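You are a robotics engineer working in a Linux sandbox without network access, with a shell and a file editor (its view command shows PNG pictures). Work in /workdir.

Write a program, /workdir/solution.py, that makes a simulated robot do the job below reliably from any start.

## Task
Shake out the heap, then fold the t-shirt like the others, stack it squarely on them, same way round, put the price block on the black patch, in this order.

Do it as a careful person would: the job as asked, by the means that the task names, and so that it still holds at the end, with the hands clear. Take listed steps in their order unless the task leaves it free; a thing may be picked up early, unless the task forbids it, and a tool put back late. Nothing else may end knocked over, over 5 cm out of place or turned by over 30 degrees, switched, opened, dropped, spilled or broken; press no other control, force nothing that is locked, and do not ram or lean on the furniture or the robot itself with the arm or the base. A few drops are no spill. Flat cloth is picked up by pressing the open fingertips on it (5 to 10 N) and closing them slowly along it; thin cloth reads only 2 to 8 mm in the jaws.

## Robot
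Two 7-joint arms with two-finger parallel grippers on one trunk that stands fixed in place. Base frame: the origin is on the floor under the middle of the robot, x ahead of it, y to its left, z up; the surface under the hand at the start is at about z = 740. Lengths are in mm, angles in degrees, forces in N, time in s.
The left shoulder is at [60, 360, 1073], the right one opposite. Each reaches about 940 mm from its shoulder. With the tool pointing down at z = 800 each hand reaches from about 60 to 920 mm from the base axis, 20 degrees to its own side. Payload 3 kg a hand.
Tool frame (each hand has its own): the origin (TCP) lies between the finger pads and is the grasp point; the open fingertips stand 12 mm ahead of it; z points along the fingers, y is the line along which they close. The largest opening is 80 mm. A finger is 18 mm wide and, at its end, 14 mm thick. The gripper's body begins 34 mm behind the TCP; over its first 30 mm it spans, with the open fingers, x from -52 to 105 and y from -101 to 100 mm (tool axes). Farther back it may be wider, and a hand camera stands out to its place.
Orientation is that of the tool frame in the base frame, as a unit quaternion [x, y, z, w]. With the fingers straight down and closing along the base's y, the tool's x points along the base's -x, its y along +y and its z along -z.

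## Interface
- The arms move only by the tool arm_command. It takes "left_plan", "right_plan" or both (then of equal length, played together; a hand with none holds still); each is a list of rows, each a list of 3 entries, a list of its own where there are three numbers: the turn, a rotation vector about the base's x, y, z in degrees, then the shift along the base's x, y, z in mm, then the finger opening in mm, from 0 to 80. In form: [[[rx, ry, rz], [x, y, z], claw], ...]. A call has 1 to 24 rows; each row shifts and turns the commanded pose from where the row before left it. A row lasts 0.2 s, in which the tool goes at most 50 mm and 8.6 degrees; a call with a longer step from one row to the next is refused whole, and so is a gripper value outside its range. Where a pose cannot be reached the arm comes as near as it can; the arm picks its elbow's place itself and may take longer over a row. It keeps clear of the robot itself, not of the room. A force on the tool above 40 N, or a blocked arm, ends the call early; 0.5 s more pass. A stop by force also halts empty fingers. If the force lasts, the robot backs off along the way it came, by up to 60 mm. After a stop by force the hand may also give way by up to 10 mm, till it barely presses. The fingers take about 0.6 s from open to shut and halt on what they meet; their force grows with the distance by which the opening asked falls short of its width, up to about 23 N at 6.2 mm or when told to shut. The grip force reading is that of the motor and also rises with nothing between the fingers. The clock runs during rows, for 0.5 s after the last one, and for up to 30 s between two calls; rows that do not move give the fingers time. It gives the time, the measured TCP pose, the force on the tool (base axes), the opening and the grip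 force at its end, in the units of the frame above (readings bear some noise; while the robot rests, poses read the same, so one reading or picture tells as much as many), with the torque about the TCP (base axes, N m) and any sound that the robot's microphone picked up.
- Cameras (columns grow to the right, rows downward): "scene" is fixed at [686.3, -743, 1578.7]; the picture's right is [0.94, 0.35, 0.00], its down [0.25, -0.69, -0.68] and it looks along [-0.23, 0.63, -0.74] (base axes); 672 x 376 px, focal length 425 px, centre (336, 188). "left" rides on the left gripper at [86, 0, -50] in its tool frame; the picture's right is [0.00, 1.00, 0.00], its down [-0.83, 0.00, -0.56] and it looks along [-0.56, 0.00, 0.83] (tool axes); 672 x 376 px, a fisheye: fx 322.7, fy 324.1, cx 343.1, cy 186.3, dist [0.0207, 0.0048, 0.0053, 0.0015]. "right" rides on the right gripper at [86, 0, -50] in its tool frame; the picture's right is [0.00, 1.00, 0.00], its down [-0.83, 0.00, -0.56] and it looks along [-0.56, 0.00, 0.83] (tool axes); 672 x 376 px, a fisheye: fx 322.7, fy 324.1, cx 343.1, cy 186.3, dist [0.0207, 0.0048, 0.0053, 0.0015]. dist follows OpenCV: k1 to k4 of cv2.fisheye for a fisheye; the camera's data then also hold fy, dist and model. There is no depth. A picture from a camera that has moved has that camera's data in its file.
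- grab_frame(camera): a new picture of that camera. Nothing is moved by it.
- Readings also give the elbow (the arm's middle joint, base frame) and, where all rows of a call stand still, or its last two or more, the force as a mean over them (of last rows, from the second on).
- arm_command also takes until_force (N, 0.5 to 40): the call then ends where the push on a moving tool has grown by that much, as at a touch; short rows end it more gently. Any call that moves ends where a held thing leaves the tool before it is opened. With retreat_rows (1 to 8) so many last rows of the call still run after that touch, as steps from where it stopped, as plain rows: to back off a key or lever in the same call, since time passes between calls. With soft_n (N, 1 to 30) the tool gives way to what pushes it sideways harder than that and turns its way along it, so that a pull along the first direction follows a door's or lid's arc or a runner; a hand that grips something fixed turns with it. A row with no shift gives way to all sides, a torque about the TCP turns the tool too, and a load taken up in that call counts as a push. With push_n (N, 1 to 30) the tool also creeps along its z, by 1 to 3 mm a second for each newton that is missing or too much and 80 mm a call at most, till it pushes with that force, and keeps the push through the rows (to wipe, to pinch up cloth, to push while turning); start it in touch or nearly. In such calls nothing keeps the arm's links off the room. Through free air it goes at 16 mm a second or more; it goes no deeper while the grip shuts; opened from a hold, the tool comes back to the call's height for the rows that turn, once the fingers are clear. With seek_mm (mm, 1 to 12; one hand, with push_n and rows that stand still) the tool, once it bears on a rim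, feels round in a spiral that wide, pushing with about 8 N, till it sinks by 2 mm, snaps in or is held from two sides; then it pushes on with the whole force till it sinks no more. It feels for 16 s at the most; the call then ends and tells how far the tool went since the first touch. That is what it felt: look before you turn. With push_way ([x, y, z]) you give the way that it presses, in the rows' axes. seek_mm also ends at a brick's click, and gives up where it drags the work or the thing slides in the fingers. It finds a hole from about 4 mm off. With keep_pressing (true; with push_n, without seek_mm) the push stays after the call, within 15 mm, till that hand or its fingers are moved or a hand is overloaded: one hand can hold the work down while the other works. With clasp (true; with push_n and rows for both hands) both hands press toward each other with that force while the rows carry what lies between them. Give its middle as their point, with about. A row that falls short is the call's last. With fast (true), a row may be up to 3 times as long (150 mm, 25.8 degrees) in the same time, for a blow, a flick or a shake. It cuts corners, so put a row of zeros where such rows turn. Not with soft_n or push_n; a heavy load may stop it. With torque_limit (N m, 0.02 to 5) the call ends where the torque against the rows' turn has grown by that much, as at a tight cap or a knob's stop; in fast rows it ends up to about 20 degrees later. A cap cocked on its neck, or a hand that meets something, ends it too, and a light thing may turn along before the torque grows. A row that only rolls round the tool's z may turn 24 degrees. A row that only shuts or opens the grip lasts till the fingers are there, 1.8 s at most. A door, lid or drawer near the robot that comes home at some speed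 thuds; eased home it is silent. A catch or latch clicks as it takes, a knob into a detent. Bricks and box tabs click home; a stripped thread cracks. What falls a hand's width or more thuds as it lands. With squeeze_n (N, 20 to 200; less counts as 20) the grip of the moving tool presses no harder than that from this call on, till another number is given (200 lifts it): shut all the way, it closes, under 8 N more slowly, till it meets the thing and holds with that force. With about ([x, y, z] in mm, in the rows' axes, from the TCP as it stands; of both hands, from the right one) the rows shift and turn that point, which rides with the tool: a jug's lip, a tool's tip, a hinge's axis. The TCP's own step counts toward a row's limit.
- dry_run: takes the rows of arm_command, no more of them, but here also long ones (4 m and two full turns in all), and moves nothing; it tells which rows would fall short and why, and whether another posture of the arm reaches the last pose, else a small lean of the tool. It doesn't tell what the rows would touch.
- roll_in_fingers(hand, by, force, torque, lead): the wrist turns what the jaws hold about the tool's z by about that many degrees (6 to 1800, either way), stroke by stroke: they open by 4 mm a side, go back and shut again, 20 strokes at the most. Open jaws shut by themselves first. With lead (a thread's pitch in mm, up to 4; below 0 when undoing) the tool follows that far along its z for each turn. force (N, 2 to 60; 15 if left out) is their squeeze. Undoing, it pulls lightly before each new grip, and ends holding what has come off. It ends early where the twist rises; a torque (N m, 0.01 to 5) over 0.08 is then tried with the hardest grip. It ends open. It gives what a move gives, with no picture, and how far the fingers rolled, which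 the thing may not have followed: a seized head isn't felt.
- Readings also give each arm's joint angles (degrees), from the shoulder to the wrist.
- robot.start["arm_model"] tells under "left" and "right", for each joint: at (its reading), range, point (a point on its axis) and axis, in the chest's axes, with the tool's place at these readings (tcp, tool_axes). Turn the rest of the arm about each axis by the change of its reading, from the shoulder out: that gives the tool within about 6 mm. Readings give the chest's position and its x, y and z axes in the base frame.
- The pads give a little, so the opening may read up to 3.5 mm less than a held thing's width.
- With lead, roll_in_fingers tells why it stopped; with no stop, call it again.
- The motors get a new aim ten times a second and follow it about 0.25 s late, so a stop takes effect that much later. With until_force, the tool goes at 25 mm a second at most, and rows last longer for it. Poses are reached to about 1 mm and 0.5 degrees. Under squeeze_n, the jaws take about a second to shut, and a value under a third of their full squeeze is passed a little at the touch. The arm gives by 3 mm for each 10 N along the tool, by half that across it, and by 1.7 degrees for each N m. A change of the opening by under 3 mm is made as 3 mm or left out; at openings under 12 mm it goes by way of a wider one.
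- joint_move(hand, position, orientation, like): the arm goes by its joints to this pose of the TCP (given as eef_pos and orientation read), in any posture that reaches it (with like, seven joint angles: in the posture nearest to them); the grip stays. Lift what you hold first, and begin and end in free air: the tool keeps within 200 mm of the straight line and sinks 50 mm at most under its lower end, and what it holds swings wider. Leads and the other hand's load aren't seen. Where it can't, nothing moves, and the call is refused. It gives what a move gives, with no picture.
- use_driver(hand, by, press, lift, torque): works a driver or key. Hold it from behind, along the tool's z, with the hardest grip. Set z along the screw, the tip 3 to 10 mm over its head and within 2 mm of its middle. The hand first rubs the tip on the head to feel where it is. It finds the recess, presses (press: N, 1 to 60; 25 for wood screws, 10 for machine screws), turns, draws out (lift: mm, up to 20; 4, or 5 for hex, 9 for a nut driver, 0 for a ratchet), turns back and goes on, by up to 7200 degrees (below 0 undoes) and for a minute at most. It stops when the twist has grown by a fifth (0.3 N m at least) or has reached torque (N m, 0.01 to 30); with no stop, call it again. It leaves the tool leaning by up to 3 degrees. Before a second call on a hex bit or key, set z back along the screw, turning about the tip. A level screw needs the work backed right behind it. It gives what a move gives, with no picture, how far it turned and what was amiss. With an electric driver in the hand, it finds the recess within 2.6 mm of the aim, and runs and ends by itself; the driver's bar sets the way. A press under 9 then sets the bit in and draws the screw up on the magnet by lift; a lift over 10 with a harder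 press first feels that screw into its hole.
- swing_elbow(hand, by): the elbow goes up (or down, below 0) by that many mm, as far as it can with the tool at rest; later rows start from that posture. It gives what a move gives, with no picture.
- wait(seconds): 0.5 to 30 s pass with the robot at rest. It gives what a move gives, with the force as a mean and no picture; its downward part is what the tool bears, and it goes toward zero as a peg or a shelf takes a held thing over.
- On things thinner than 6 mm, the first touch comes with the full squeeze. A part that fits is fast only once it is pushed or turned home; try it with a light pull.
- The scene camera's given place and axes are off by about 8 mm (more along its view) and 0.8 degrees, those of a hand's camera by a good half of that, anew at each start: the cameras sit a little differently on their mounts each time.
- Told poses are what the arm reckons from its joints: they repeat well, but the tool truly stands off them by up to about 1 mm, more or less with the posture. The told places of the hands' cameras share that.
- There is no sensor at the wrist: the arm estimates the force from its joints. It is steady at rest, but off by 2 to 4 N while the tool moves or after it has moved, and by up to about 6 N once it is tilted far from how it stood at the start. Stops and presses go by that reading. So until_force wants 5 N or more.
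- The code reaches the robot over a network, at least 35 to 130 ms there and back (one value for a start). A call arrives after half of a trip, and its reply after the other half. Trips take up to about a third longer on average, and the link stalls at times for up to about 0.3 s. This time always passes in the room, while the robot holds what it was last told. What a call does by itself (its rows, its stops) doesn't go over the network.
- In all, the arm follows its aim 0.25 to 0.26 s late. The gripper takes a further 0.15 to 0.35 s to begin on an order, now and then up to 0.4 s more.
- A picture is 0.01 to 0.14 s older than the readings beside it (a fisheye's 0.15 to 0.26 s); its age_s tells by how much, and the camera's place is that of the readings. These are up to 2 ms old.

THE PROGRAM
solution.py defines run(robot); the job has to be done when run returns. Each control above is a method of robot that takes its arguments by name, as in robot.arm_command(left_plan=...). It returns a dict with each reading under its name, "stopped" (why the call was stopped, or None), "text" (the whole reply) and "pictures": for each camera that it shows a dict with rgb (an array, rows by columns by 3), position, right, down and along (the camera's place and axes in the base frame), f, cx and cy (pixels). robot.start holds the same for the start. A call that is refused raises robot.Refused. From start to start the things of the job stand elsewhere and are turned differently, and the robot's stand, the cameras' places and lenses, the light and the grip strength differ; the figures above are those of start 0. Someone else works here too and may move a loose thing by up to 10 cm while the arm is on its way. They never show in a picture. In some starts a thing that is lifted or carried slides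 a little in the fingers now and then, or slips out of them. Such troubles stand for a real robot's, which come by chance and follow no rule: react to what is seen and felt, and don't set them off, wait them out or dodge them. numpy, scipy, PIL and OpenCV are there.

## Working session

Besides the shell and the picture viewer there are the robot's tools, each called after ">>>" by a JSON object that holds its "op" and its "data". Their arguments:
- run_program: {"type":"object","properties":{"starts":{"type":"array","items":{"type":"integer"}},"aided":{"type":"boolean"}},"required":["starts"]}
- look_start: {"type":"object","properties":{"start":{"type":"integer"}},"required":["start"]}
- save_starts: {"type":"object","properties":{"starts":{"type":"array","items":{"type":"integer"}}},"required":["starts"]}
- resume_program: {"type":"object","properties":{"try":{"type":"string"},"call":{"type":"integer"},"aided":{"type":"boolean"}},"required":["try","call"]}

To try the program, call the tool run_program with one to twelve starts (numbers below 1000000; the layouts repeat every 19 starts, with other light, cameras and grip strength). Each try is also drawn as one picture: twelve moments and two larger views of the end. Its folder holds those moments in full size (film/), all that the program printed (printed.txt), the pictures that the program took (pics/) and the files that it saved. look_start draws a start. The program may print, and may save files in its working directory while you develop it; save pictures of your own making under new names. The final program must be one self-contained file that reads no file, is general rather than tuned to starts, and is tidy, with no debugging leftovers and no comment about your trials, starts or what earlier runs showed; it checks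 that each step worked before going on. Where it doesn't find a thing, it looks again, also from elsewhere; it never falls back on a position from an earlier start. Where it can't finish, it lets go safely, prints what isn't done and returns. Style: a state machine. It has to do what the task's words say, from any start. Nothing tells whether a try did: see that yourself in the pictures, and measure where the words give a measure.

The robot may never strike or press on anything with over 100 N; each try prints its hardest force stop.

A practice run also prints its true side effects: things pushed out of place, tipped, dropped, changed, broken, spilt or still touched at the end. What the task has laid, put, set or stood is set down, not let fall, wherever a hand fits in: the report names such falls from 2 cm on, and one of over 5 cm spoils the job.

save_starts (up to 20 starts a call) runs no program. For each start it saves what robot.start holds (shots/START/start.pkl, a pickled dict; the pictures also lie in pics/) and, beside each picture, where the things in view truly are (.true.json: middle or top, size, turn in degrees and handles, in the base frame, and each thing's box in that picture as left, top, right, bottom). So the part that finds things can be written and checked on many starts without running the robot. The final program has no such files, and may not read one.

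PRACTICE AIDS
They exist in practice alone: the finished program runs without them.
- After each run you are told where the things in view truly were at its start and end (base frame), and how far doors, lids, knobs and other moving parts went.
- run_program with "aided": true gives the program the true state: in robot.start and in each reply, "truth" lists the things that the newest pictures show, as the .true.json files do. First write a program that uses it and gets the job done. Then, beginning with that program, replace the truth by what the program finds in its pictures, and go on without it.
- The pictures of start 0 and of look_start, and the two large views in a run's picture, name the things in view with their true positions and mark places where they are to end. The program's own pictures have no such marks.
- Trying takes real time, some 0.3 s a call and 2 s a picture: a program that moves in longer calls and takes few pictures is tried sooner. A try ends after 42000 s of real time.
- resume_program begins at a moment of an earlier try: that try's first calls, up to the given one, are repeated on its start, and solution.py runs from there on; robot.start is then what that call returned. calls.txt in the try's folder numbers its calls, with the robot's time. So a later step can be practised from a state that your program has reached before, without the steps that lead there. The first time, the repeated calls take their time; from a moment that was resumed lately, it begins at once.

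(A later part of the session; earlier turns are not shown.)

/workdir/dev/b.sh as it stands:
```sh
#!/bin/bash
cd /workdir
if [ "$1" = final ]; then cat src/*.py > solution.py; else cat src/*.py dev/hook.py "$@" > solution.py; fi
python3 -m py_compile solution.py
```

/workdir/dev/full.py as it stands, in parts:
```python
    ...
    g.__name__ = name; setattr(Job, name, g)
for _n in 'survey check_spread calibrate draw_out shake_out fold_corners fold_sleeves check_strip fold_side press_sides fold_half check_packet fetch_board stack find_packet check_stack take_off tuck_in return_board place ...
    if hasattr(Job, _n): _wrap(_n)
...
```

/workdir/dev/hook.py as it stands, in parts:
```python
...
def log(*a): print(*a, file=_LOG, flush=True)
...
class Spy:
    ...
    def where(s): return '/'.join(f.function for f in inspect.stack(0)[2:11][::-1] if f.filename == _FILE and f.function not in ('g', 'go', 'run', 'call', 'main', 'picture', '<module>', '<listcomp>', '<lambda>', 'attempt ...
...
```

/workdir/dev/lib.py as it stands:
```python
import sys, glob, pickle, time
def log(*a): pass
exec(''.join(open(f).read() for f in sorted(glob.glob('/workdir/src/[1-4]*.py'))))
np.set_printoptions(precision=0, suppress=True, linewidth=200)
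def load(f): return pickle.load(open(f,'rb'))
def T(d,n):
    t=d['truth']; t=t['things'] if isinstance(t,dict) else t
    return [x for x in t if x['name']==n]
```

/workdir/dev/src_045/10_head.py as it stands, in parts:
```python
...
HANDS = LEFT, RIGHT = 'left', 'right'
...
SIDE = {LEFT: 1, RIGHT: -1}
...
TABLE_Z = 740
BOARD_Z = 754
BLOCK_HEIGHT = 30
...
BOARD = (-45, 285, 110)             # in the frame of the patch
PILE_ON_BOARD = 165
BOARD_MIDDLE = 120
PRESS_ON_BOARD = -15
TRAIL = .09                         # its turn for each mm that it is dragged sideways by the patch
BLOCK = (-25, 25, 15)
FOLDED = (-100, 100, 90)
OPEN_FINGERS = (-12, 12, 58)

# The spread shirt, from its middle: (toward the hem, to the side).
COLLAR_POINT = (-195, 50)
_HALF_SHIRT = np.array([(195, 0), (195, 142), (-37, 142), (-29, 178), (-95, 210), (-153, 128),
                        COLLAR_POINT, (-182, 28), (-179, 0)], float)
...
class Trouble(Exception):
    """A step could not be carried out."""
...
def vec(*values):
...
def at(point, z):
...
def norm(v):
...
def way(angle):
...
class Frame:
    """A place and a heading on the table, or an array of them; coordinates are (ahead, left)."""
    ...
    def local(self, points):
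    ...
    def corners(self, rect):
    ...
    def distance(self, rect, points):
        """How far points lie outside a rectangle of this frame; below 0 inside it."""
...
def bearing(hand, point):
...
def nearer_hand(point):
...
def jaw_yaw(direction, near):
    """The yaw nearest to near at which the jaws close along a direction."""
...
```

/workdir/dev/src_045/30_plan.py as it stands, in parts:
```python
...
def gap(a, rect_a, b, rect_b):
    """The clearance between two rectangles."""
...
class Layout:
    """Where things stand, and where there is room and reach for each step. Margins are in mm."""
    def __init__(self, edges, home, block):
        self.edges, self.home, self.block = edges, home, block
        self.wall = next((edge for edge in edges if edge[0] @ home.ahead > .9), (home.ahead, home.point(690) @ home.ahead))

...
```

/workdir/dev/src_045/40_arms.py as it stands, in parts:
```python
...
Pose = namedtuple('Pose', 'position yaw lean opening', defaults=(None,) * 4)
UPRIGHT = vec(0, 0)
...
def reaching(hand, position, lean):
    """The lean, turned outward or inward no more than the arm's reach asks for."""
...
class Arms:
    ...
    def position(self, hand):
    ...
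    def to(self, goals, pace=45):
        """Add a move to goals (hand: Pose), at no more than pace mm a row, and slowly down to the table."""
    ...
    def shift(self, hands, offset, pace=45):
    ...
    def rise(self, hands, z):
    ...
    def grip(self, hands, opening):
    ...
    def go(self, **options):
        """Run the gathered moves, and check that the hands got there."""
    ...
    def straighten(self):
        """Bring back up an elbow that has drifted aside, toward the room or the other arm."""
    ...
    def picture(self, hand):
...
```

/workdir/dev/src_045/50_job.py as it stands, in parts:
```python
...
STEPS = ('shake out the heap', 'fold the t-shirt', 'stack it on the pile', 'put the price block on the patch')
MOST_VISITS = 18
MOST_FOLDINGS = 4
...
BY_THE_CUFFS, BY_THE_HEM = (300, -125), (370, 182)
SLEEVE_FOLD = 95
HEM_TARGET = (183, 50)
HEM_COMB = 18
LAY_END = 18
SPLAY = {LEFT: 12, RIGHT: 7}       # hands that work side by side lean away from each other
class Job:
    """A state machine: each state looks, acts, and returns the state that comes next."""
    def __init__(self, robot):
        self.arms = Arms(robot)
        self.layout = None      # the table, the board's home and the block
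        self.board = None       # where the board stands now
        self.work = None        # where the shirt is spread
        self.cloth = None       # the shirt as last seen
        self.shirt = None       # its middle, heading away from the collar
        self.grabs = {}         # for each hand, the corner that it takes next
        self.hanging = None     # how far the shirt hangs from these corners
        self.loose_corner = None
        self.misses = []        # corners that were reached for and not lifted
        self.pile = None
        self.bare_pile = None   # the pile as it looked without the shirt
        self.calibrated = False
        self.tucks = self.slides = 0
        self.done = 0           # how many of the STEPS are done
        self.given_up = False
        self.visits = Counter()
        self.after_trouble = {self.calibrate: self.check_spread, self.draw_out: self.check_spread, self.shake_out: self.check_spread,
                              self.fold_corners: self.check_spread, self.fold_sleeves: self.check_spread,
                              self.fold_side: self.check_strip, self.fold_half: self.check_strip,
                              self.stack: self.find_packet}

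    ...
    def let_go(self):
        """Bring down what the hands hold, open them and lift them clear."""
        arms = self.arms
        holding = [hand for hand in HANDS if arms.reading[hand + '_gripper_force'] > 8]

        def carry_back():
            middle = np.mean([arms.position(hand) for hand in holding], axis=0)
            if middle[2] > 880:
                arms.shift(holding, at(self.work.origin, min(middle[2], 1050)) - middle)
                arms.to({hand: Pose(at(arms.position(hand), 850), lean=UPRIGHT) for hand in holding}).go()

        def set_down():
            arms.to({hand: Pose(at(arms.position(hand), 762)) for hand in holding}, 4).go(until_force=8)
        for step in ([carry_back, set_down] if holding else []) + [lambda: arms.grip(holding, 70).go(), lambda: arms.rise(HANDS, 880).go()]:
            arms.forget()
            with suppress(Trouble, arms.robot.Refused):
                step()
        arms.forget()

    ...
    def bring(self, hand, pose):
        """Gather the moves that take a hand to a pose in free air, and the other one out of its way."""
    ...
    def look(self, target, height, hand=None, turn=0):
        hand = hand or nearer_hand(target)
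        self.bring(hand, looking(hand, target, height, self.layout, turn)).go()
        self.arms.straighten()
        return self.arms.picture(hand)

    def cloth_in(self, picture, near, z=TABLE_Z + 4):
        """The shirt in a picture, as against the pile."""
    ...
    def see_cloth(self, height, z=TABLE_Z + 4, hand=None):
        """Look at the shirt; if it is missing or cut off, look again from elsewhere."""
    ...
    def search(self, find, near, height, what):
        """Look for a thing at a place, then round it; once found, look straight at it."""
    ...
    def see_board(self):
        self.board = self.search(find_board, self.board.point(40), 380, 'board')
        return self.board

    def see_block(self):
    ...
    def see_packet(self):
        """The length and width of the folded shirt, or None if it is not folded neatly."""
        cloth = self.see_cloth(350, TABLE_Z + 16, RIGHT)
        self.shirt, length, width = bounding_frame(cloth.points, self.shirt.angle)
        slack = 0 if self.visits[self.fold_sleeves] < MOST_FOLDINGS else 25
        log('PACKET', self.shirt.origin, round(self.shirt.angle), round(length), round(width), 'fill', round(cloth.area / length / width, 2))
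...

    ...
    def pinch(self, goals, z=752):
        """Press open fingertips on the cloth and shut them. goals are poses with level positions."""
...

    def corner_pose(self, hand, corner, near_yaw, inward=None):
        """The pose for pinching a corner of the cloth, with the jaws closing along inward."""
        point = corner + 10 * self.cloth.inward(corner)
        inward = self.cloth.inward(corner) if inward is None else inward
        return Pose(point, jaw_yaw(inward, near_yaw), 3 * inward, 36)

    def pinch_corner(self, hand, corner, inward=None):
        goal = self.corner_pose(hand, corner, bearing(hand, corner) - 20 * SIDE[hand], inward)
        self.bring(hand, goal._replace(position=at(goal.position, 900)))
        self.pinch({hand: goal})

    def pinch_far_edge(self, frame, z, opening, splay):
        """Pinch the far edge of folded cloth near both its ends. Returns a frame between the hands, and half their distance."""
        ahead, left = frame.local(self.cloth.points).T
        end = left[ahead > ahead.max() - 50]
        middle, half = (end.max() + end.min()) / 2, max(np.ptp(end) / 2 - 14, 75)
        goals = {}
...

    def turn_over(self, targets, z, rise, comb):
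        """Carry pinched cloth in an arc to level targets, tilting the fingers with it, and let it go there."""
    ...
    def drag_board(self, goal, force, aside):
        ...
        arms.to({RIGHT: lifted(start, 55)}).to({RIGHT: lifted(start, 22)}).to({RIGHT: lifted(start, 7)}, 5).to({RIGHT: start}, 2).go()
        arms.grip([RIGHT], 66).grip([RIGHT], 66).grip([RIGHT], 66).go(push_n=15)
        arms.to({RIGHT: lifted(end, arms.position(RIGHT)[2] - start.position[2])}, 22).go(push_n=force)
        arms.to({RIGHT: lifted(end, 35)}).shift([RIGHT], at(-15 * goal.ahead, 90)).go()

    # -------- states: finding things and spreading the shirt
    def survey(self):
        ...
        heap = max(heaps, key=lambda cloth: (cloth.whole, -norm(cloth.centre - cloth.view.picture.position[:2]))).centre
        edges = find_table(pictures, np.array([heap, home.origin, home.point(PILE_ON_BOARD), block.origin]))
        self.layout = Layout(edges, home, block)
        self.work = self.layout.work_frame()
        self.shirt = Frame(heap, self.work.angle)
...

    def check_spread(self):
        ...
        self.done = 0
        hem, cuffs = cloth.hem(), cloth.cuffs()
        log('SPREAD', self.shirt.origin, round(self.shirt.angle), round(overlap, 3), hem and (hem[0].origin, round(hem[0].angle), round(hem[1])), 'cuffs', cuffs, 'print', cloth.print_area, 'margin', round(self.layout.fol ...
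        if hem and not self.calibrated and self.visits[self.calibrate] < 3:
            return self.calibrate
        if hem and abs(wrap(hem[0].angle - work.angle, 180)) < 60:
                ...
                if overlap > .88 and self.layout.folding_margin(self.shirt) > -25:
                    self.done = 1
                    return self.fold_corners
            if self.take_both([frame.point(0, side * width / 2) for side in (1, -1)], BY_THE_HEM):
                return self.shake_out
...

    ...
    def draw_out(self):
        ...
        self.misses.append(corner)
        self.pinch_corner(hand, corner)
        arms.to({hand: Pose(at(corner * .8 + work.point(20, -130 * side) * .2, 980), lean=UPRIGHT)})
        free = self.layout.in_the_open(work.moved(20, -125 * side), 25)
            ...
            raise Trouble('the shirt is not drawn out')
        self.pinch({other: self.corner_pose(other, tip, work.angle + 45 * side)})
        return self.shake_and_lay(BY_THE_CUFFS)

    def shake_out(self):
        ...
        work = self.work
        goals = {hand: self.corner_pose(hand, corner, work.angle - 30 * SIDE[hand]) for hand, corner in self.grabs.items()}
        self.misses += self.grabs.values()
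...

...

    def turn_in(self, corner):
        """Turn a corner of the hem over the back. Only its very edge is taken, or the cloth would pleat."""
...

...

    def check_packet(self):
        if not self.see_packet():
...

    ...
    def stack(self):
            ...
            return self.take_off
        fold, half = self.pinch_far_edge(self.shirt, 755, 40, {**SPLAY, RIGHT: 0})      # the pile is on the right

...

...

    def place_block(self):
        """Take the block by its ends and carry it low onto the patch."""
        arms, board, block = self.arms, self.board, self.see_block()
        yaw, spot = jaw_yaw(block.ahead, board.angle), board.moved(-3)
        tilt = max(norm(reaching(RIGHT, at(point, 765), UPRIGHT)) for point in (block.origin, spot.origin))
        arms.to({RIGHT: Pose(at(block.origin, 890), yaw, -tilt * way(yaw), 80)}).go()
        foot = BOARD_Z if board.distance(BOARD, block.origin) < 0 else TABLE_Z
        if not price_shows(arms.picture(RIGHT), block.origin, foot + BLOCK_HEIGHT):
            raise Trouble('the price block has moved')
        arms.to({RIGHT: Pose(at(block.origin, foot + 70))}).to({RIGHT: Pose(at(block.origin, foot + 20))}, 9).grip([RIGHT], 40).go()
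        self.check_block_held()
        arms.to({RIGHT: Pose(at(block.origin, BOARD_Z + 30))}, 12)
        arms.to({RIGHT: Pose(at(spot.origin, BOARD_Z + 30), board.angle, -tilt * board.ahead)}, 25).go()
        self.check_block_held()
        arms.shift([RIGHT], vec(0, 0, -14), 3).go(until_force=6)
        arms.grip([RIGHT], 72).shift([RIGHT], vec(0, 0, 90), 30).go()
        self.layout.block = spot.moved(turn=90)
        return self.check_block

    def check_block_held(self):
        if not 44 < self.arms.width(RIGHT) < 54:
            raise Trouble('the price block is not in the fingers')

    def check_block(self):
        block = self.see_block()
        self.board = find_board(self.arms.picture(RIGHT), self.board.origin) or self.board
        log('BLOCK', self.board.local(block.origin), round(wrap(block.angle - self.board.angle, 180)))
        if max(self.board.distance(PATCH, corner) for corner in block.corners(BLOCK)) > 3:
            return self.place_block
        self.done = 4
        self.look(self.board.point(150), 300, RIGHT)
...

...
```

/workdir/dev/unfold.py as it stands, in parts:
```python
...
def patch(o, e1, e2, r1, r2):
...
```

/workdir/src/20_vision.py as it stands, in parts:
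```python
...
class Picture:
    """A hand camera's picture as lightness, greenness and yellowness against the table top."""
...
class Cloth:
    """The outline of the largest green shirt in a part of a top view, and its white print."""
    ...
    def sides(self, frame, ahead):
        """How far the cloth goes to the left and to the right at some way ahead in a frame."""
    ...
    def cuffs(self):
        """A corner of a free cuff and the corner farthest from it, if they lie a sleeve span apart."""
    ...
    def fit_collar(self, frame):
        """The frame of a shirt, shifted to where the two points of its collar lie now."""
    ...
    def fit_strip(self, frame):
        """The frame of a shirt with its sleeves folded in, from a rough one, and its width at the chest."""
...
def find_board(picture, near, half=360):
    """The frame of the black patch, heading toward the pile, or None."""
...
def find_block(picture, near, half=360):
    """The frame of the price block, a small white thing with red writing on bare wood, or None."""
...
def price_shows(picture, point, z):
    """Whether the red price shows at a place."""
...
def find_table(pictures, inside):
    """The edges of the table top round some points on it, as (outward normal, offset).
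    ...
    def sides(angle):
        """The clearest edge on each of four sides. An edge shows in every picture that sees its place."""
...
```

```bash
cd /workdir && python3 - <<'EOF'
p='/workdir/src/50_job.py'; s=open(p).read()
def rep(a,b):
    global s
    assert s.count(a)==1,(s.count(a),a); s=s.replace(a,b)
rep("MOST_VISITS = 18","MOST_VISITS = 24")
rep("""SLEEVE_FOLD = 95
HEM_TARGET = (183, 50)
HEM_COMB = 18
""","""SLEEVE_FOLD = 94
SLEEVE_SHIFT = 20
HEM_TARGET = (183, 30)
HEM_COMB = 18
""")
rep("        self.loose_corner = None\n","        self.side = 1           # the side of the shirt that is turned in next\n")
rep("        self.cloth = None       # the shirt as last seen\n","        self.picture = None     # the last look\n        self.cloth = None       # the shirt as last seen\n")
rep("self.tucks = self.slides = 0\n","self.foldings = self.tucks = self.slides = 0\n")
rep("""                              self.fold_corners: self.check_spread, self.fold_sleeves: self.check_spread,
                              self.fold_side: self.check_strip, self.fold_half: self.check_strip,
""","""                              self.fold_corner: self.check_sides, self.fold_sleeve: self.check_sides, self.fold_half: self.check_sides,
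""")
rep("""        for step in ([carry_back, set_down] if holding else []) + [lambda: arms.grip(holding, 70).go(), lambda: arms.rise(HANDS, 880).go()]:
""","""        steps = [carry_back, set_down, lambda: arms.grip(holding, 70).go()] if holding else []
        for step in steps + [lambda: arms.rise(HANDS, 880).go()]:
""")
rep("""        self.arms.straighten()
        return self.arms.picture(hand)
""","""        self.arms.straighten()
        self.picture = self.arms.picture(hand)
        return self.picture
""")
rep("""        self.board = self.search(find_board, self.board.point(40), 380, 'board')
        return self.board
""","""        \"\"\"Find the board, and note where the block stands if it shows as well.\"\"\"
        self.board = self.search(find_board, self.board.point(40), 380, 'board')
        if self.layout:
            self.layout.block = find_block(self.picture, self.layout.block.origin, 150) or self.layout.block
        return self.board
""")
rep("slack = 0 if self.visits[self.fold_sleeves] < MOST_FOLDINGS else 25","slack = 0 if self.foldings < MOST_FOLDINGS else 25")
rep("""    def corner_pose(self, hand, corner, near_yaw, inward=None):
        \"\"\"The pose for pinching a corner of the cloth, with the jaws closing along inward.\"\"\"
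        point = corner + 10 * self.cloth.inward(corner)
        inward = self.cloth.inward(corner) if inward is None else inward
        return Pose(point, jaw_yaw(inward, near_yaw), 3 * inward, 36)

    def pinch_corner(self, hand, corner, inward=None):
        goal = self.corner_pose(hand, corner, bearing(hand, corner) - 20 * SIDE[hand], inward)
        self.bring(hand, goal._replace(position=at(goal.position, 900)))
        self.pinch({hand: goal})

    def pinch_far_edge(self, frame, z, opening, splay):
""","""    def corner_pose(self, corner, near_yaw):
        \"\"\"The pose for pinching a corner of the cloth.\"\"\"
        inward = self.cloth.inward(corner)
        return Pose(corner + 10 * inward, jaw_yaw(inward, near_yaw), 3 * inward, 36)

    def pinch_edge(self, hand, point, inward):
        \"\"\"Pinch the cloth with one hand, the jaws closing along inward.\"\"\"
        goal = Pose(point, jaw_yaw(inward, bearing(hand, point) - 20 * SIDE[hand]), 3 * inward, 36)
        self.bring(hand, goal._replace(position=at(point, 900)))
        self.pinch({hand: goal})

    def pinch_far_edge(self, frame, z, opening, splay, least_half):
""")
rep("max(np.ptp(end) / 2 - 14, 75)","max(np.ptp(end) / 2 - 14, least_half)")
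rep("""        arms.grip([RIGHT], 66).grip([RIGHT], 66).grip([RIGHT], 66).go(push_n=15)
""","""        arms.grip([RIGHT], 66).grip([RIGHT], 66).grip([RIGHT], 66).go(push_n=15)
        if arms.position(RIGHT)[2] < start.position[2] - 8:
            raise Trouble('the fingers do not bear on the board')
""")
rep("""        edges = find_table(pictures, np.array([heap, home.origin, home.point(PILE_ON_BOARD), block.origin]))
        self.layout = Layout(edges, home, block)
""","""        on_table = [*home.corners(BOARD), home.point(ROOM_BEHIND), block.origin, *(heap + 60 * way(np.arange(0, 360, 90)))]
        self.layout = Layout(find_table(pictures, np.array(on_table)), home, block)
""")
rep("""        hem, cuffs = cloth.hem(), cloth.cuffs()
""","""        hem, cuffs = cloth.hem(), cloth.cuffs()
        if not hem and overlap > .92:
            hem = self.shirt.moved(_HALF_SHIRT[1, 0]), 2 * _HALF_SHIRT[1, 1]
""")
rep("""                    self.done = 1
                    return self.fold_corners
""","""                    self.done, self.tucks = 1, 0
                    self.foldings += 1
                    return self.next_fold()
""")
rep("        self.pinch_corner(hand, corner)\n","        inward = self.cloth.inward(corner)\n        self.pinch_edge(hand, corner + 10 * inward, inward)\n")
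rep("self.corner_pose(other, tip,","self.corner_pose(tip,")
rep("self.corner_pose(hand, corner, work","self.corner_pose(corner, work")
a=s.index("    def turn_in(self, corner):"); b=s.index("    def check_packet(self):")
s=s[:a]+'''    def check_sides(self):
        cloth = self.see_cloth(470, TABLE_Z + 6)
        moved = norm(cloth.fit_collar(self.shirt).origin - self.shirt.origin)
        log('SIDES', self.shirt.local(cloth.fit_collar(self.shirt).origin), [(a, *[int(x) for x in cloth.sides(self.shirt, a)]) for a in range(-150, 200, 55)])
        return self.next_fold() if moved < 35 and self.tucks < 9 else self.check_spread

    def next_fold(self):
        """Choose what still has to be turned in: first the corners of the hem, then the sleeves."""
        self.tucks += 1
        ahead, left = self.shirt.local(self.cloth.points).T
        for state, part, widest in ((self.fold_corner, ahead > ahead.max() - 40, 112), (self.fold_sleeve, ahead < 15, 128)):
            for side in (1, -1):
                if (side * left[part]).max() > widest:
                    self.side = side
                    return state
        return self.check_strip

    def fold_corner(self):
        """Turn a corner of the hem over the back. Only its very edge is taken, or the cloth would pleat."""
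        shirt, side = self.shirt, self.side
        points = shirt.local(self.cloth.points) * (1, side)
        far, wide = points[norm(points - points[np.argmax(points.sum(1))]) < 25].max(0)
        point = shirt.point(far - 11, side * (wide - 6))
        hand = nearer_hand(point)
        self.pinch_edge(hand, point, -side * shirt.left)
        self.turn_over({hand: shirt.point(HEM_TARGET[0], side * HEM_TARGET[1])}, 764, .75, HEM_COMB)
        return self.check_sides

    def fold_sleeve(self):
        """Turn a sleeve over the back, which takes the side of the shirt along."""
        cloth, side = self.cloth, self.side
        shirt, hand = cloth.fit_collar(self.shirt), LEFT if side > 0 else RIGHT
        ahead, left = shirt.local(cloth.points).T
        tip = cloth.points[np.argmax(np.where(ahead < 15, side * left - .3 * ahead, -1e3))]
        self.pinch_edge(hand, tip + 10 * cloth.inward(tip), -side * shirt.left)
        ahead, left = shirt.local(self.arms.position(hand)[:2])
        self.turn_over({hand: shirt.point(ahead - SLEEVE_SHIFT, 2 * SLEEVE_FOLD * side - left)}, 767, .9, 28)
        return self.check_sides

    def check_strip(self):
        """Go on if the sides lie straight and as wide as the pile, with the collar in the middle."""
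        cloth = self.cloth
        self.shirt, width = cloth.fit_strip(self.shirt)
        ahead, left = self.shirt.local(cloth.points).T
        collar_aside = abs(self.shirt.local(cloth.fit_collar(self.shirt).origin)[1])
        hem_width = np.ptp(cloth.sides(self.shirt, ahead.max() - 30))
        log('STRAIGHT', self.shirt.origin, round(self.shirt.angle, 1), round(width), [(a, *[int(x) for x in cloth.sides(self.shirt, a)]) for a in range(-150, 200, 55)], round(ahead.max()), 'collar', round(collar_aside), 'hem', round(hem_width))
        if 158 < width < 204 and 140 < ahead.max() < 225 and np.abs(left).max() < 110 and collar_aside < 16 and hem_width > 110:
            return self.fold_half
        return self.check_spread

    def fold_half(self):
        """Bring the hem up to the collar."""
        shirt = self.shirt
        _, half = self.pinch_far_edge(shirt, 753, 36, {LEFT: 15, RIGHT: 15}, 56)
        self.turn_over({hand: shirt.point(-149, side * half) for hand, side in SIDE.items()}, 772, .85, 28)
        self.shirt = shirt.moved(-95)
        return self.check_packet

'''+s[b:]
rep("{**SPLAY, RIGHT: 0})","{**SPLAY, RIGHT: 0}, 75)")
a=s.index("    def place_block(self):"); b=s.index("    def check_block(self):")
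s=s[:a]+'''    def place_block(self):
        """Take the block, by its ends if the stack leaves room for that, and carry it low onto the patch."""
        arms, board, block = self.arms, self.board, self.see_block()
        spot, pile = board.moved(-3), board.moved(PILE_ON_BOARD)
        grips = [(jaw_yaw(block.ahead, board.angle), 2 * BLOCK[1]), (jaw_yaw(block.left, board.angle), 2 * BLOCK[2])]
        yaw, width = max(grips, key=lambda grip: min(gap(Frame(block.origin, grip[0]), GRIPPER, pile, FOLDED), 15))
        tilt = max(norm(reaching(RIGHT, at(point, 765), UPRIGHT)) for point in (block.origin, spot.origin))
        off_board = board.distance(BOARD, block.origin)
        foot = BOARD_Z if off_board < 0 else TABLE_Z
        hold = 29 if 0 <= off_board < 65 else 20        # beside the board, the fingertips stay above it

        def check_held():
            if abs(arms.width(RIGHT) + 1 - width) > 5:
                raise Trouble('the price block is not in the fingers')
        arms.to({RIGHT: Pose(at(block.origin, 890), yaw, -tilt * way(yaw), 80)}).go()
        if not price_shows(arms.picture(RIGHT), block.origin, foot + BLOCK_HEIGHT):
            raise Trouble('the price block has moved')
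        arms.to({RIGHT: Pose(at(block.origin, foot + 70))}).to({RIGHT: Pose(at(block.origin, foot + hold))}, 9).grip([RIGHT], width - 10).go()
        check_held()
        ahead, left = spot.local(block.origin)
        for point in (block.origin, spot.point(min(ahead, 0), left)):
            arms.to({RIGHT: Pose(at(point, BOARD_Z + hold + 10))}, 12)
        arms.to({RIGHT: Pose(at(spot.origin, BOARD_Z + hold + 10), board.angle, -tilt * board.ahead)}, 25).go()
        check_held()
        arms.shift([RIGHT], vec(0, 0, -14), 3).go(until_force=6)
        arms.grip([RIGHT], 72).shift([RIGHT], vec(0, 0, 90), 30).go()
        self.layout.block = spot
        return self.check_block

'''+s[b:]
rep("find_board(self.arms.picture(RIGHT), self.board.origin)","find_board(self.picture, self.board.origin)")
open(p,'w').write(s)
p='/workdir/src/10_head.py'; s=open(p).read()
rep("OPEN_FINGERS = (-12, 12, 58)\n","OPEN_FINGERS = (-12, 12, 58)\nGRIPPER = (-105, 52, 101)\n")
rep("PRESS_ON_BOARD = -15\n","PRESS_ON_BOARD = -15\nROOM_BEHIND = 610                   # the table goes on at least this far from the patch\n")
open(p,'w').write(s)
p='/workdir/src/30_plan.py'; s=open(p).read()
rep("next((edge for edge in edges if edge[0] @ home.ahead > .9), (home.ahead, home.point(690) @ home.ahead))","max(edges, key=lambda edge: edge[0] @ home.ahead)")
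open(p,'w').write(s)
EOF
sed -i "s/fold_corners fold_sleeves check_strip fold_side press_sides/check_sides fold_corner fold_sleeve check_strip/" dev/full.py
grep -n "push_n\|SLIDE" runs/045_start97/log.txt | head; grep -h "drag_board" runs/045_start{93,94,96,99,100}/log.txt | cut -c1-110 | head -24; grep -n "def gap" -A5 src/30_plan.py
```

```text
123:SLIDE [ 335. -527.] -8 -> [ 404. -536.] -8 push
130:SLIDE [ 396. -536.] -6 -> [ 450. -280.] 0 push
140:SLIDE [ 415. -279.] 0 -> [ 450. -280.] 0 push
174:SLIDE [ 446. -280.] 0 -> [ 406. -536.] -7 push
183:SLIDE [ 430. -538.] -7 -> [ 337. -527.] -7 drag
#151 [1611s 205] fetch_board/slide_board/drag_board |l [554,602,940] Fz0.1 w80.0 q[-14,11,-12,126,4,43,-2] Ey4
#153 [1613s 206] fetch_board/slide_board/drag_board |r [787,-311,766] Fz14.5 w66.1 q[8,56,-6,78,7,46,-43] Ey-3
#155 [1616s 209] fetch_board/slide_board/drag_board |r [738,-143,766] Fz18.5 w66.9 q[25,53,-8,84,8,42,-15] Ey-
#157 [1618s 210] fetch_board/slide_board/drag_board |r [716,-145,877] Fz0.5 w65.9 q[24,38,-7,93,7,50,-16] Ey-2
#162 [1623s 216] fetch_board/slide_board/drag_board |l [554,602,940] Fz1.2 w80.0 q[-14,11,-12,126,3,44,-2] Ey4
#164 [1625s 218] fetch_board/slide_board/drag_board |r [743,-172,766] Fz15.8 w65.9 q[21,52,-7,85,8,43,-18] Ey-
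#166 [1629s 220] fetch_board/slide_board/drag_board |r [692,33,766] Fz19.5 w67.0 q[38,60,-9,72,8,50,15] Ey-176
#168 [1630s 222] fetch_board/slide_board/drag_board |r [670,32,877] Fz1.8 w65.9 q[38,44,-8,82,8,54,14] Ey-195
#173 [1636s 228] fetch_board/slide_board/drag_board |l [554,602,940] Fz0.4 w80.0 q[-14,11,-12,126,4,43,-2] Ey4
#175 [1638s 229] fetch_board/slide_board/drag_board |r [697,20,767] Fz15.7 w65.9 q[36,59,-8,73,9,49,18] Ey-183
#177 [1641s 231] fetch_board/slide_board/drag_board |r [589,-42,767] Fz22.3 w65.8 q[38,40,-7,110,9,30,13] Ey-2
#179 [1642s 232] fetch_board/slide_board/drag_board |r [563,-53,876] Fz-0.4 w65.9 q[40,23,-8,118,6,40,15] Ey-2
#210 [2102s 276] return_board/slide_board/drag_board |l [553,603,940] Fz-0.2 w79.5 q[-27,10,1,126,0,43,0] Ey42
#212 [2104s 277] return_board/slide_board/drag_board |r [600,-49,767] Fz14.6 w65.6 q[38,41,-8,108,10,32,12] Ey
#214 [2114s 278] return_board/slide_board/drag_board |r [629,-23,767] Fz12.2 w65.6 q[38,46,-8,99,9,36,14] Ey-1
#216 [2117s 280] return_board/slide_board/drag_board |r [615,-26,882] Fz-0.3 w65.6 q[39,31,-9,105,6,45,16] Ey-
#221 [2122s 285] return_board/slide_board/drag_board |l [554,602,940] Fz-0.8 w79.5 q[-27,11,1,126,0,44,0] Ey42
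#223 [2125s 287] return_board/slide_board/drag_board |r [624,-14,766] Fz14.7 w65.4 q[38,46,-7,99,8,36,17] Ey-1
#225 [2172s 290] return_board/slide_board/drag_board |r [827,-248,766] Fz18.3 w66.6 q[8,67,0,56,2,56,-36] Ey-3
#227 [2176s 292] return_board/slide_board/drag_board |r [814,-265,877] Fz0.9 w65.6 q[8,51,-2,69,0,60,-36] Ey-3
#235 [2183s 299] return_board/slide_board/drag_board |l [553,602,940] Fz0.0 w79.5 q[-27,10,1,126,0,43,0] Ey421
#237 [2185s 300] return_board/slide_board/drag_board |r [794,-224,766] Fz14.4 w65.6 q[10,60,0,71,0,49,-32] Ey-
#239 [2198s 302] return_board/slide_board/drag_board |r [779,-294,766] Fz18.2 w65.9 q[4,54,1,81,0,44,-39] Ey-3
#241 [2207s 303] return_board/slide_board/drag_board |r [760,-314,876] Fz-0.8 w65.6 q[4,40,0,89,-1,51,-39] Ey-
13:def gap(a, rect_a, b, rect_b):
14-    """The clearance between two rectangles."""
15-    return least([a.distance(rect_a, p) for p in (b.origin, *b.corners(rect_b))]
16-                 + [b.distance(rect_b, p) for p in a.corners(rect_a)])
17-
18-
```

```bash
cd /workdir && cat > /tmp/stop.py <<'EOF'
STOP='take_off'
def variant(robot):
    global HEM_TARGET, SLEEVE_SHIFT
    v = int(abs(robot.start['right_eef_pos'][0] * 10)) % 2
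    HEM_TARGET, SLEEVE_SHIFT = [((183, 34), 20), ((181, 18), 24)][v]
    log('VARIANT', HEM_TARGET[1])
EOF
dev/b.sh /tmp/stop.py dev/full.py && python3 - <<'EOF'
import glob,re
for d in sorted(glob.glob('/workdir/runs/04[45]_start*'),key=lambda d:int(d.split('start')[1])):
    pass
import pickle
print(len(glob.glob('/workdir/shots/*')))
for f in sorted(glob.glob('/workdir/shots/*/start.pkl'))[:25]:
    s=pickle.load(open(f,'rb')); print(f.split('/')[-2], s['right_eef_pos'], int(abs(s['right_eef_pos'][0]*10))%2, end='; ')
EOF
python3 -m pyflakes solution.py 2>/dev/null | head
```

```text
19
0 [451.7, -294.8, 1035.9] 1; 1 [560.9, -126.2, 1072.6] 1; 10 [552.0, -110.6, 1053.6] 0; 11 [554.8, -392.9, 1049.9] 0; 12 [457.5, -282.5, 1046.8] 1; 13 [434.0, -297.5, 1043.8] 0; 14 [508.8, -302.4, 1084.4] 0; 15 [649.3, -164.6, 1068.5] 1; 16 [68.9, -779.8, 1021.2] 1; 17 [532.2, -164.3, 1021.4] 0; 18 [558.5, -23.2, 1028.6] 1; 2 [392.8, -386.9, 1050.3] 0; 3 [515.6, -173.8, 1068.6] 0; 4 [637.1, -149.3, 1062.5] 1; 5 [579.0, -177.0, 1049.4] 0; 6 [555.5, -243.6, 1091.8] 1; 7 [548.6, -364.6, 1040.9] 0; 8 [642.5, -122.5, 1006.1] 1; 9 [523.6, -128.1, 1058.2] 0; 
```

```bash
cd /workdir && cat > dev/mock.py <<'EOF'
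#!/usr/bin/env python3
"""a kinematic mock: runs the states on stored pictures, to catch slips of the pen"""
import sys,glob,pickle
def log(*a): print('   ',*a)
exec(''.join(open(f).read() for f in sorted(glob.glob('/workdir/src/*.py'))))
np.set_printoptions(precision=0, suppress=True, linewidth=200)
load=lambda f: pickle.load(open(f,'rb'))
class Robot:
    class Refused(Exception): pass
    def __init__(s): s.start=load('/workdir/shots/2/start.pkl'); s.r=dict(s.start); s.pic=None; s.held=5
    def dry_run(s,**k): return {'text':'ok'}
    def arm_command(s,**k):
        r=s.r=dict(s.r); r['stopped']=None
        for h in HANDS:
            for turn,shift,claw in k.get(h+'_plan',[]):
                r[h+'_eef_pos']=(np.array(r[h+'_eef_pos'])+shift).tolist(); r[h+'_orientation']=(Rotation.from_rotvec(turn,degrees=True)*Rotation.from_quat(r[h+'_orientation'])).as_quat().tolist(); r[h+'_width']=max(claw,s.held)
        print('      go',*[(h[0],np.round(r[h+'_eef_pos']).astype(int).tolist(),len(k[h+'_plan'])) for h in HANDS if h+'_plan' in k]); return r
    def grab_frame(s,camera): return {'pictures':{camera:s.pic['pic']}}
def job_at(run,state,i=0):
    robot=Robot(); job=Job(robot); d=load(sorted(glob.glob(f'/workdir/runs/{run}/job_*_{state}.pkl'))[i]); F=lambda k: d[k] and Frame(*d[k])
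    job.board,job.work,job.shirt,job.pile=F('board'),F('work'),F('shirt'),F('pile'); job.layout=Layout(d['edges'],F('home'),F('block')); job.calibrated=True; job.cloth=True
    return job,robot
def show(job,robot,run,tag):
    robot.pic=load(glob.glob(f'/workdir/runs/{run}/v_{tag}*.pkl')[0]); job.arms.mount_errors={h:robot.pic['mount'] for h in HANDS}
Cloth.still_shows=lambda *a: True
EOF
cat > /tmp/t.py <<'EOF'
exec(open('/workdir/dev/mock.py').read())
R='045_start93'
job,robot=job_at(R,'check_spread',-1)
def step(s):
    print(s.__name__); n=s(); print('  ->',n and n.__name__, job.side); return n
show(job,robot,R,'19'); s=step(job.check_spread); step(s)
for t in ('22','24'):
    show(job,robot,R,t); s=step(job.check_sides); step(s)
show(job,robot,R,'26'); s=step(job.check_sides); s=step(s); s=step(s)
show(job,robot,R,'28'); print(job.see_packet())
job,robot=job_at(R,'place_block'); tags=[f.split('v_')[1][:2] for f in sorted(glob.glob(f'/workdir/runs/{R}/v_*place_block*'))]
show(job,robot,R,tags[0]); robot.held=49; step(job.place_block)
job.let_go()
tags=[f.split('v_')[1][:2] for f in sorted(glob.glob(f'/workdir/runs/{R}/v_*check_block*'))]; show(job,robot,R,tags[0]); step(job.check_block)
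tags=[f.split('v_')[1][:2] for f in sorted(glob.glob(f'/workdir/runs/{R}/v_*fetch_board*'))]; job,robot=job_at(R,'fetch_board'); show(job,robot,R,tags[0]); print(job.layout.block.origin); step(job.fetch_board); print(job.layout.block.origin)
EOF
python3 /tmp/t.py 2>&1 | cut -c1-220
python3 - <<'EOF'
exec(open('/workdir/dev/lib.py').read())
# false positives of the looser block test, on all pictures of the last runs
n=bad=miss=0
for f in sorted(glob.glob('/workdir/runs/045_*/v_*.pkl')):
    if not any(k in f for k in ('board','check_packet','place_block','survey')): continue
    D=load(f)
    if 'dist' not in D['pic']: continue
    t=T(D,'price block')
    if not t: continue
    c=np.array(t[0]['centre']); b=find_block(Picture(D['pic'],D['mount']),c[:2]+(60,40),300); n+=1
    if b is None: miss+=1; print('miss',f[14:],end=' ') if 'place' in f else 0
    elif norm(b.origin-c[:2])>18: print('BAD',f,b.origin,c)
print(n,miss)
EOF
```

```text
check_spread
      go ('l', [599, 184, 1136], 6) ('r', [610, -360, 940], 6)
    SPREAD [585. 189.] -24 0.965 (array([760., 115.]), -21, 273) cuffs (array([586., 422.]), array([710., -12.])) print 0 margin 27
  -> fold_corner 1
fold_corner
      go ('l', [807, 242, 863], 9) ('r', [610, -360, 940], 9)
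      go ('l', [807, 242, 753], 11)
      go ('l', [764, 143, 764], 8)
      go ('l', [757, 126, 834], 6)
  -> check_sides 1
check_sides
      go ('l', [605, 182, 1126], 9) ('r', [610, -360, 940], 9)
    SIDES [20. -5.] [(-150, 98, -112), (-95, 188, -171), (-40, 206, -192), (15, 128, -112), (70, 112, -99), (125, 101, -96), (180, 92, -87)]
  -> fold_sleeve 1
fold_sleeve
      go ('l', [611, 403, 863], 9) ('r', [610, -360, 940], 9)
      go ('l', [611, 403, 753], 11)
      go ('l', [498, 194, 767], 15)
      go ('l', [485, 170, 837], 6)
  -> check_sides 1
check_sides
      go ('l', [605, 182, 1126], 8) ('r', [610, -360, 940], 8)
    SIDES [23.  1.] [(-150, 86, -103), (-95, 88, -170), (-40, 87, -193), (15, 89, -112), (70, 95, -99), (125, 99, -96), (180, 93, -88)]
  -> fold_sleeve -1
fold_sleeve
      go ('l', [554, 602, 940], 12) ('r', [475, 37, 863], 12)
      go ('r', [475, 37, 753], 11)
      go ('r', [529, 210, 767], 14)
      go ('r', [537, 237, 837], 5)
  -> check_sides -1
check_sides
      go ('l', [605, 182, 1126], 15) ('r', [610, -360, 940], 15)
    SIDES [23. -2.] [(-150, 83, -89), (-95, 87, -87), (-40, 87, -92), (15, 90, -97), (70, 96, -99), (125, 99, -96), (180, 93, -89)]
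  -> check_strip -1
check_strip
    STRAIGHT [603. 177.] -25.3 179 [(-150, 86, -89), (-95, 88, -87), (-40, 91, -91), (15, 96, -95), (70, 103, -92), (125, 103, -88), (180, 101, -77)] 190 collar 4 hem 183
  -> fold_half -1
fold_half
      go ('l', [791, 185, 866], 17) ('r', [734, 38, 866], 17)
      go ('l', [791, 185, 756], 11) ('r', [734, 38, 756], 11)
      go ('l', [502, 312, 772], 20) ('r', [434, 169, 772], 20)
      go ('l', [476, 323, 842], 6) ('r', [409, 180, 842], 6)
  -> check_packet -1
      go ('l', [554, 602, 940], 20) ('r', [491, 185, 1022], 20)
    PACKET [518. 220.] -25 197 198 fill 0.9
(np.float64(197.2367202268951), np.float64(198.4938876492415))
place_block
      go ('l', [554, 602, 940], 12) ('r', [671, -213, 936], 12)
      go ('r', [639, -222, 890], 6)
      go ('r', [639, -222, 769], 8)
      go ('r', [796, -283, 793], 10)
      go ('r', [796, -283, 779], 5)
      go ('r', [796, -283, 869], 4)
  -> check_block 1
      go ('r', [796, -283, 880], 1)
check_block
      go ('l', [554, 602, 940], 6) ('r', [777, -285, 952], 6)
    BLOCK [-4.  4.] -90
      go ('l', [554, 602, 940], 3) ('r', [804, -198, 992], 3)
  -> None 1
[ 638. -221.]
fetch_board
      go ('l', [554, 602, 940], 12) ('r', [758, -275, 1055], 12)
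    BOARD [ 791. -295.] 43.0 -100 326 25
    SLIDE [ 791. -295.] 43 -> [ 743. -126.] 29 drag
      go ('l', [554, 602, 940], 18) ('r', [786, -311, 764], 18)
      go ('r', [786, -311, 764], 3)
      go ('r', [734, -140, 764], 9)
      go ('r', [721, -148, 889], 4)
  -> fetch_board 1
[ 638. -221.]
miss 045_start100/v_52_place_block.pkl miss 045_start93/v_46_place_block.pkl miss 045_start99/v_47_place_block.pkl 335 127
```

```bash
cd /workdir && python3 - <<'EOF'
exec(open('/workdir/dev/lib.py').read())
import re
for d in sorted(glob.glob('/workdir/runs/045_*')):
    F=None; out=[]
    for l in open(d+'/log.txt'):
        m=re.match(r'(SPREAD|STRIP) \[ *(-?\d+)\. +(-?\d+)\.\] (\S+) (\S+)',l)
        if m and m[1]=='SPREAD': F=Frame(vec(m[2],m[3]),float(m[4]))
        elif m and m[5]=='0': out.append(F.local(vec(m[2],m[3])).astype(int).tolist())
    print(d[-8:],out)
EOF
sed -i 's/if moved < 35 and/if moved < 45 and/' src/50_job.py; dev/b.sh /tmp/stop.py dev/full.py
```

```text
start100 [[13, -7], [10, 2]]
start101 [[17, -1], [17, 0]]
start102 [[15, 0], [14, 3]]
start103 [[11, 6], [10, 11]]
start104 [[18, -9], [15, -6]]
_start93 [[18, -4], [21, 2]]
_start94 [[14, 0], [16, 8]]
_start95 [[8, -4], [9, 4]]
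_start96 [[13, 8], [17, 14]]
_start97 [[11, -1], [14, 4]]
_start98 [[32, -5], [33, -1]]
_start99 [[15, -9], [14, -5]]
```

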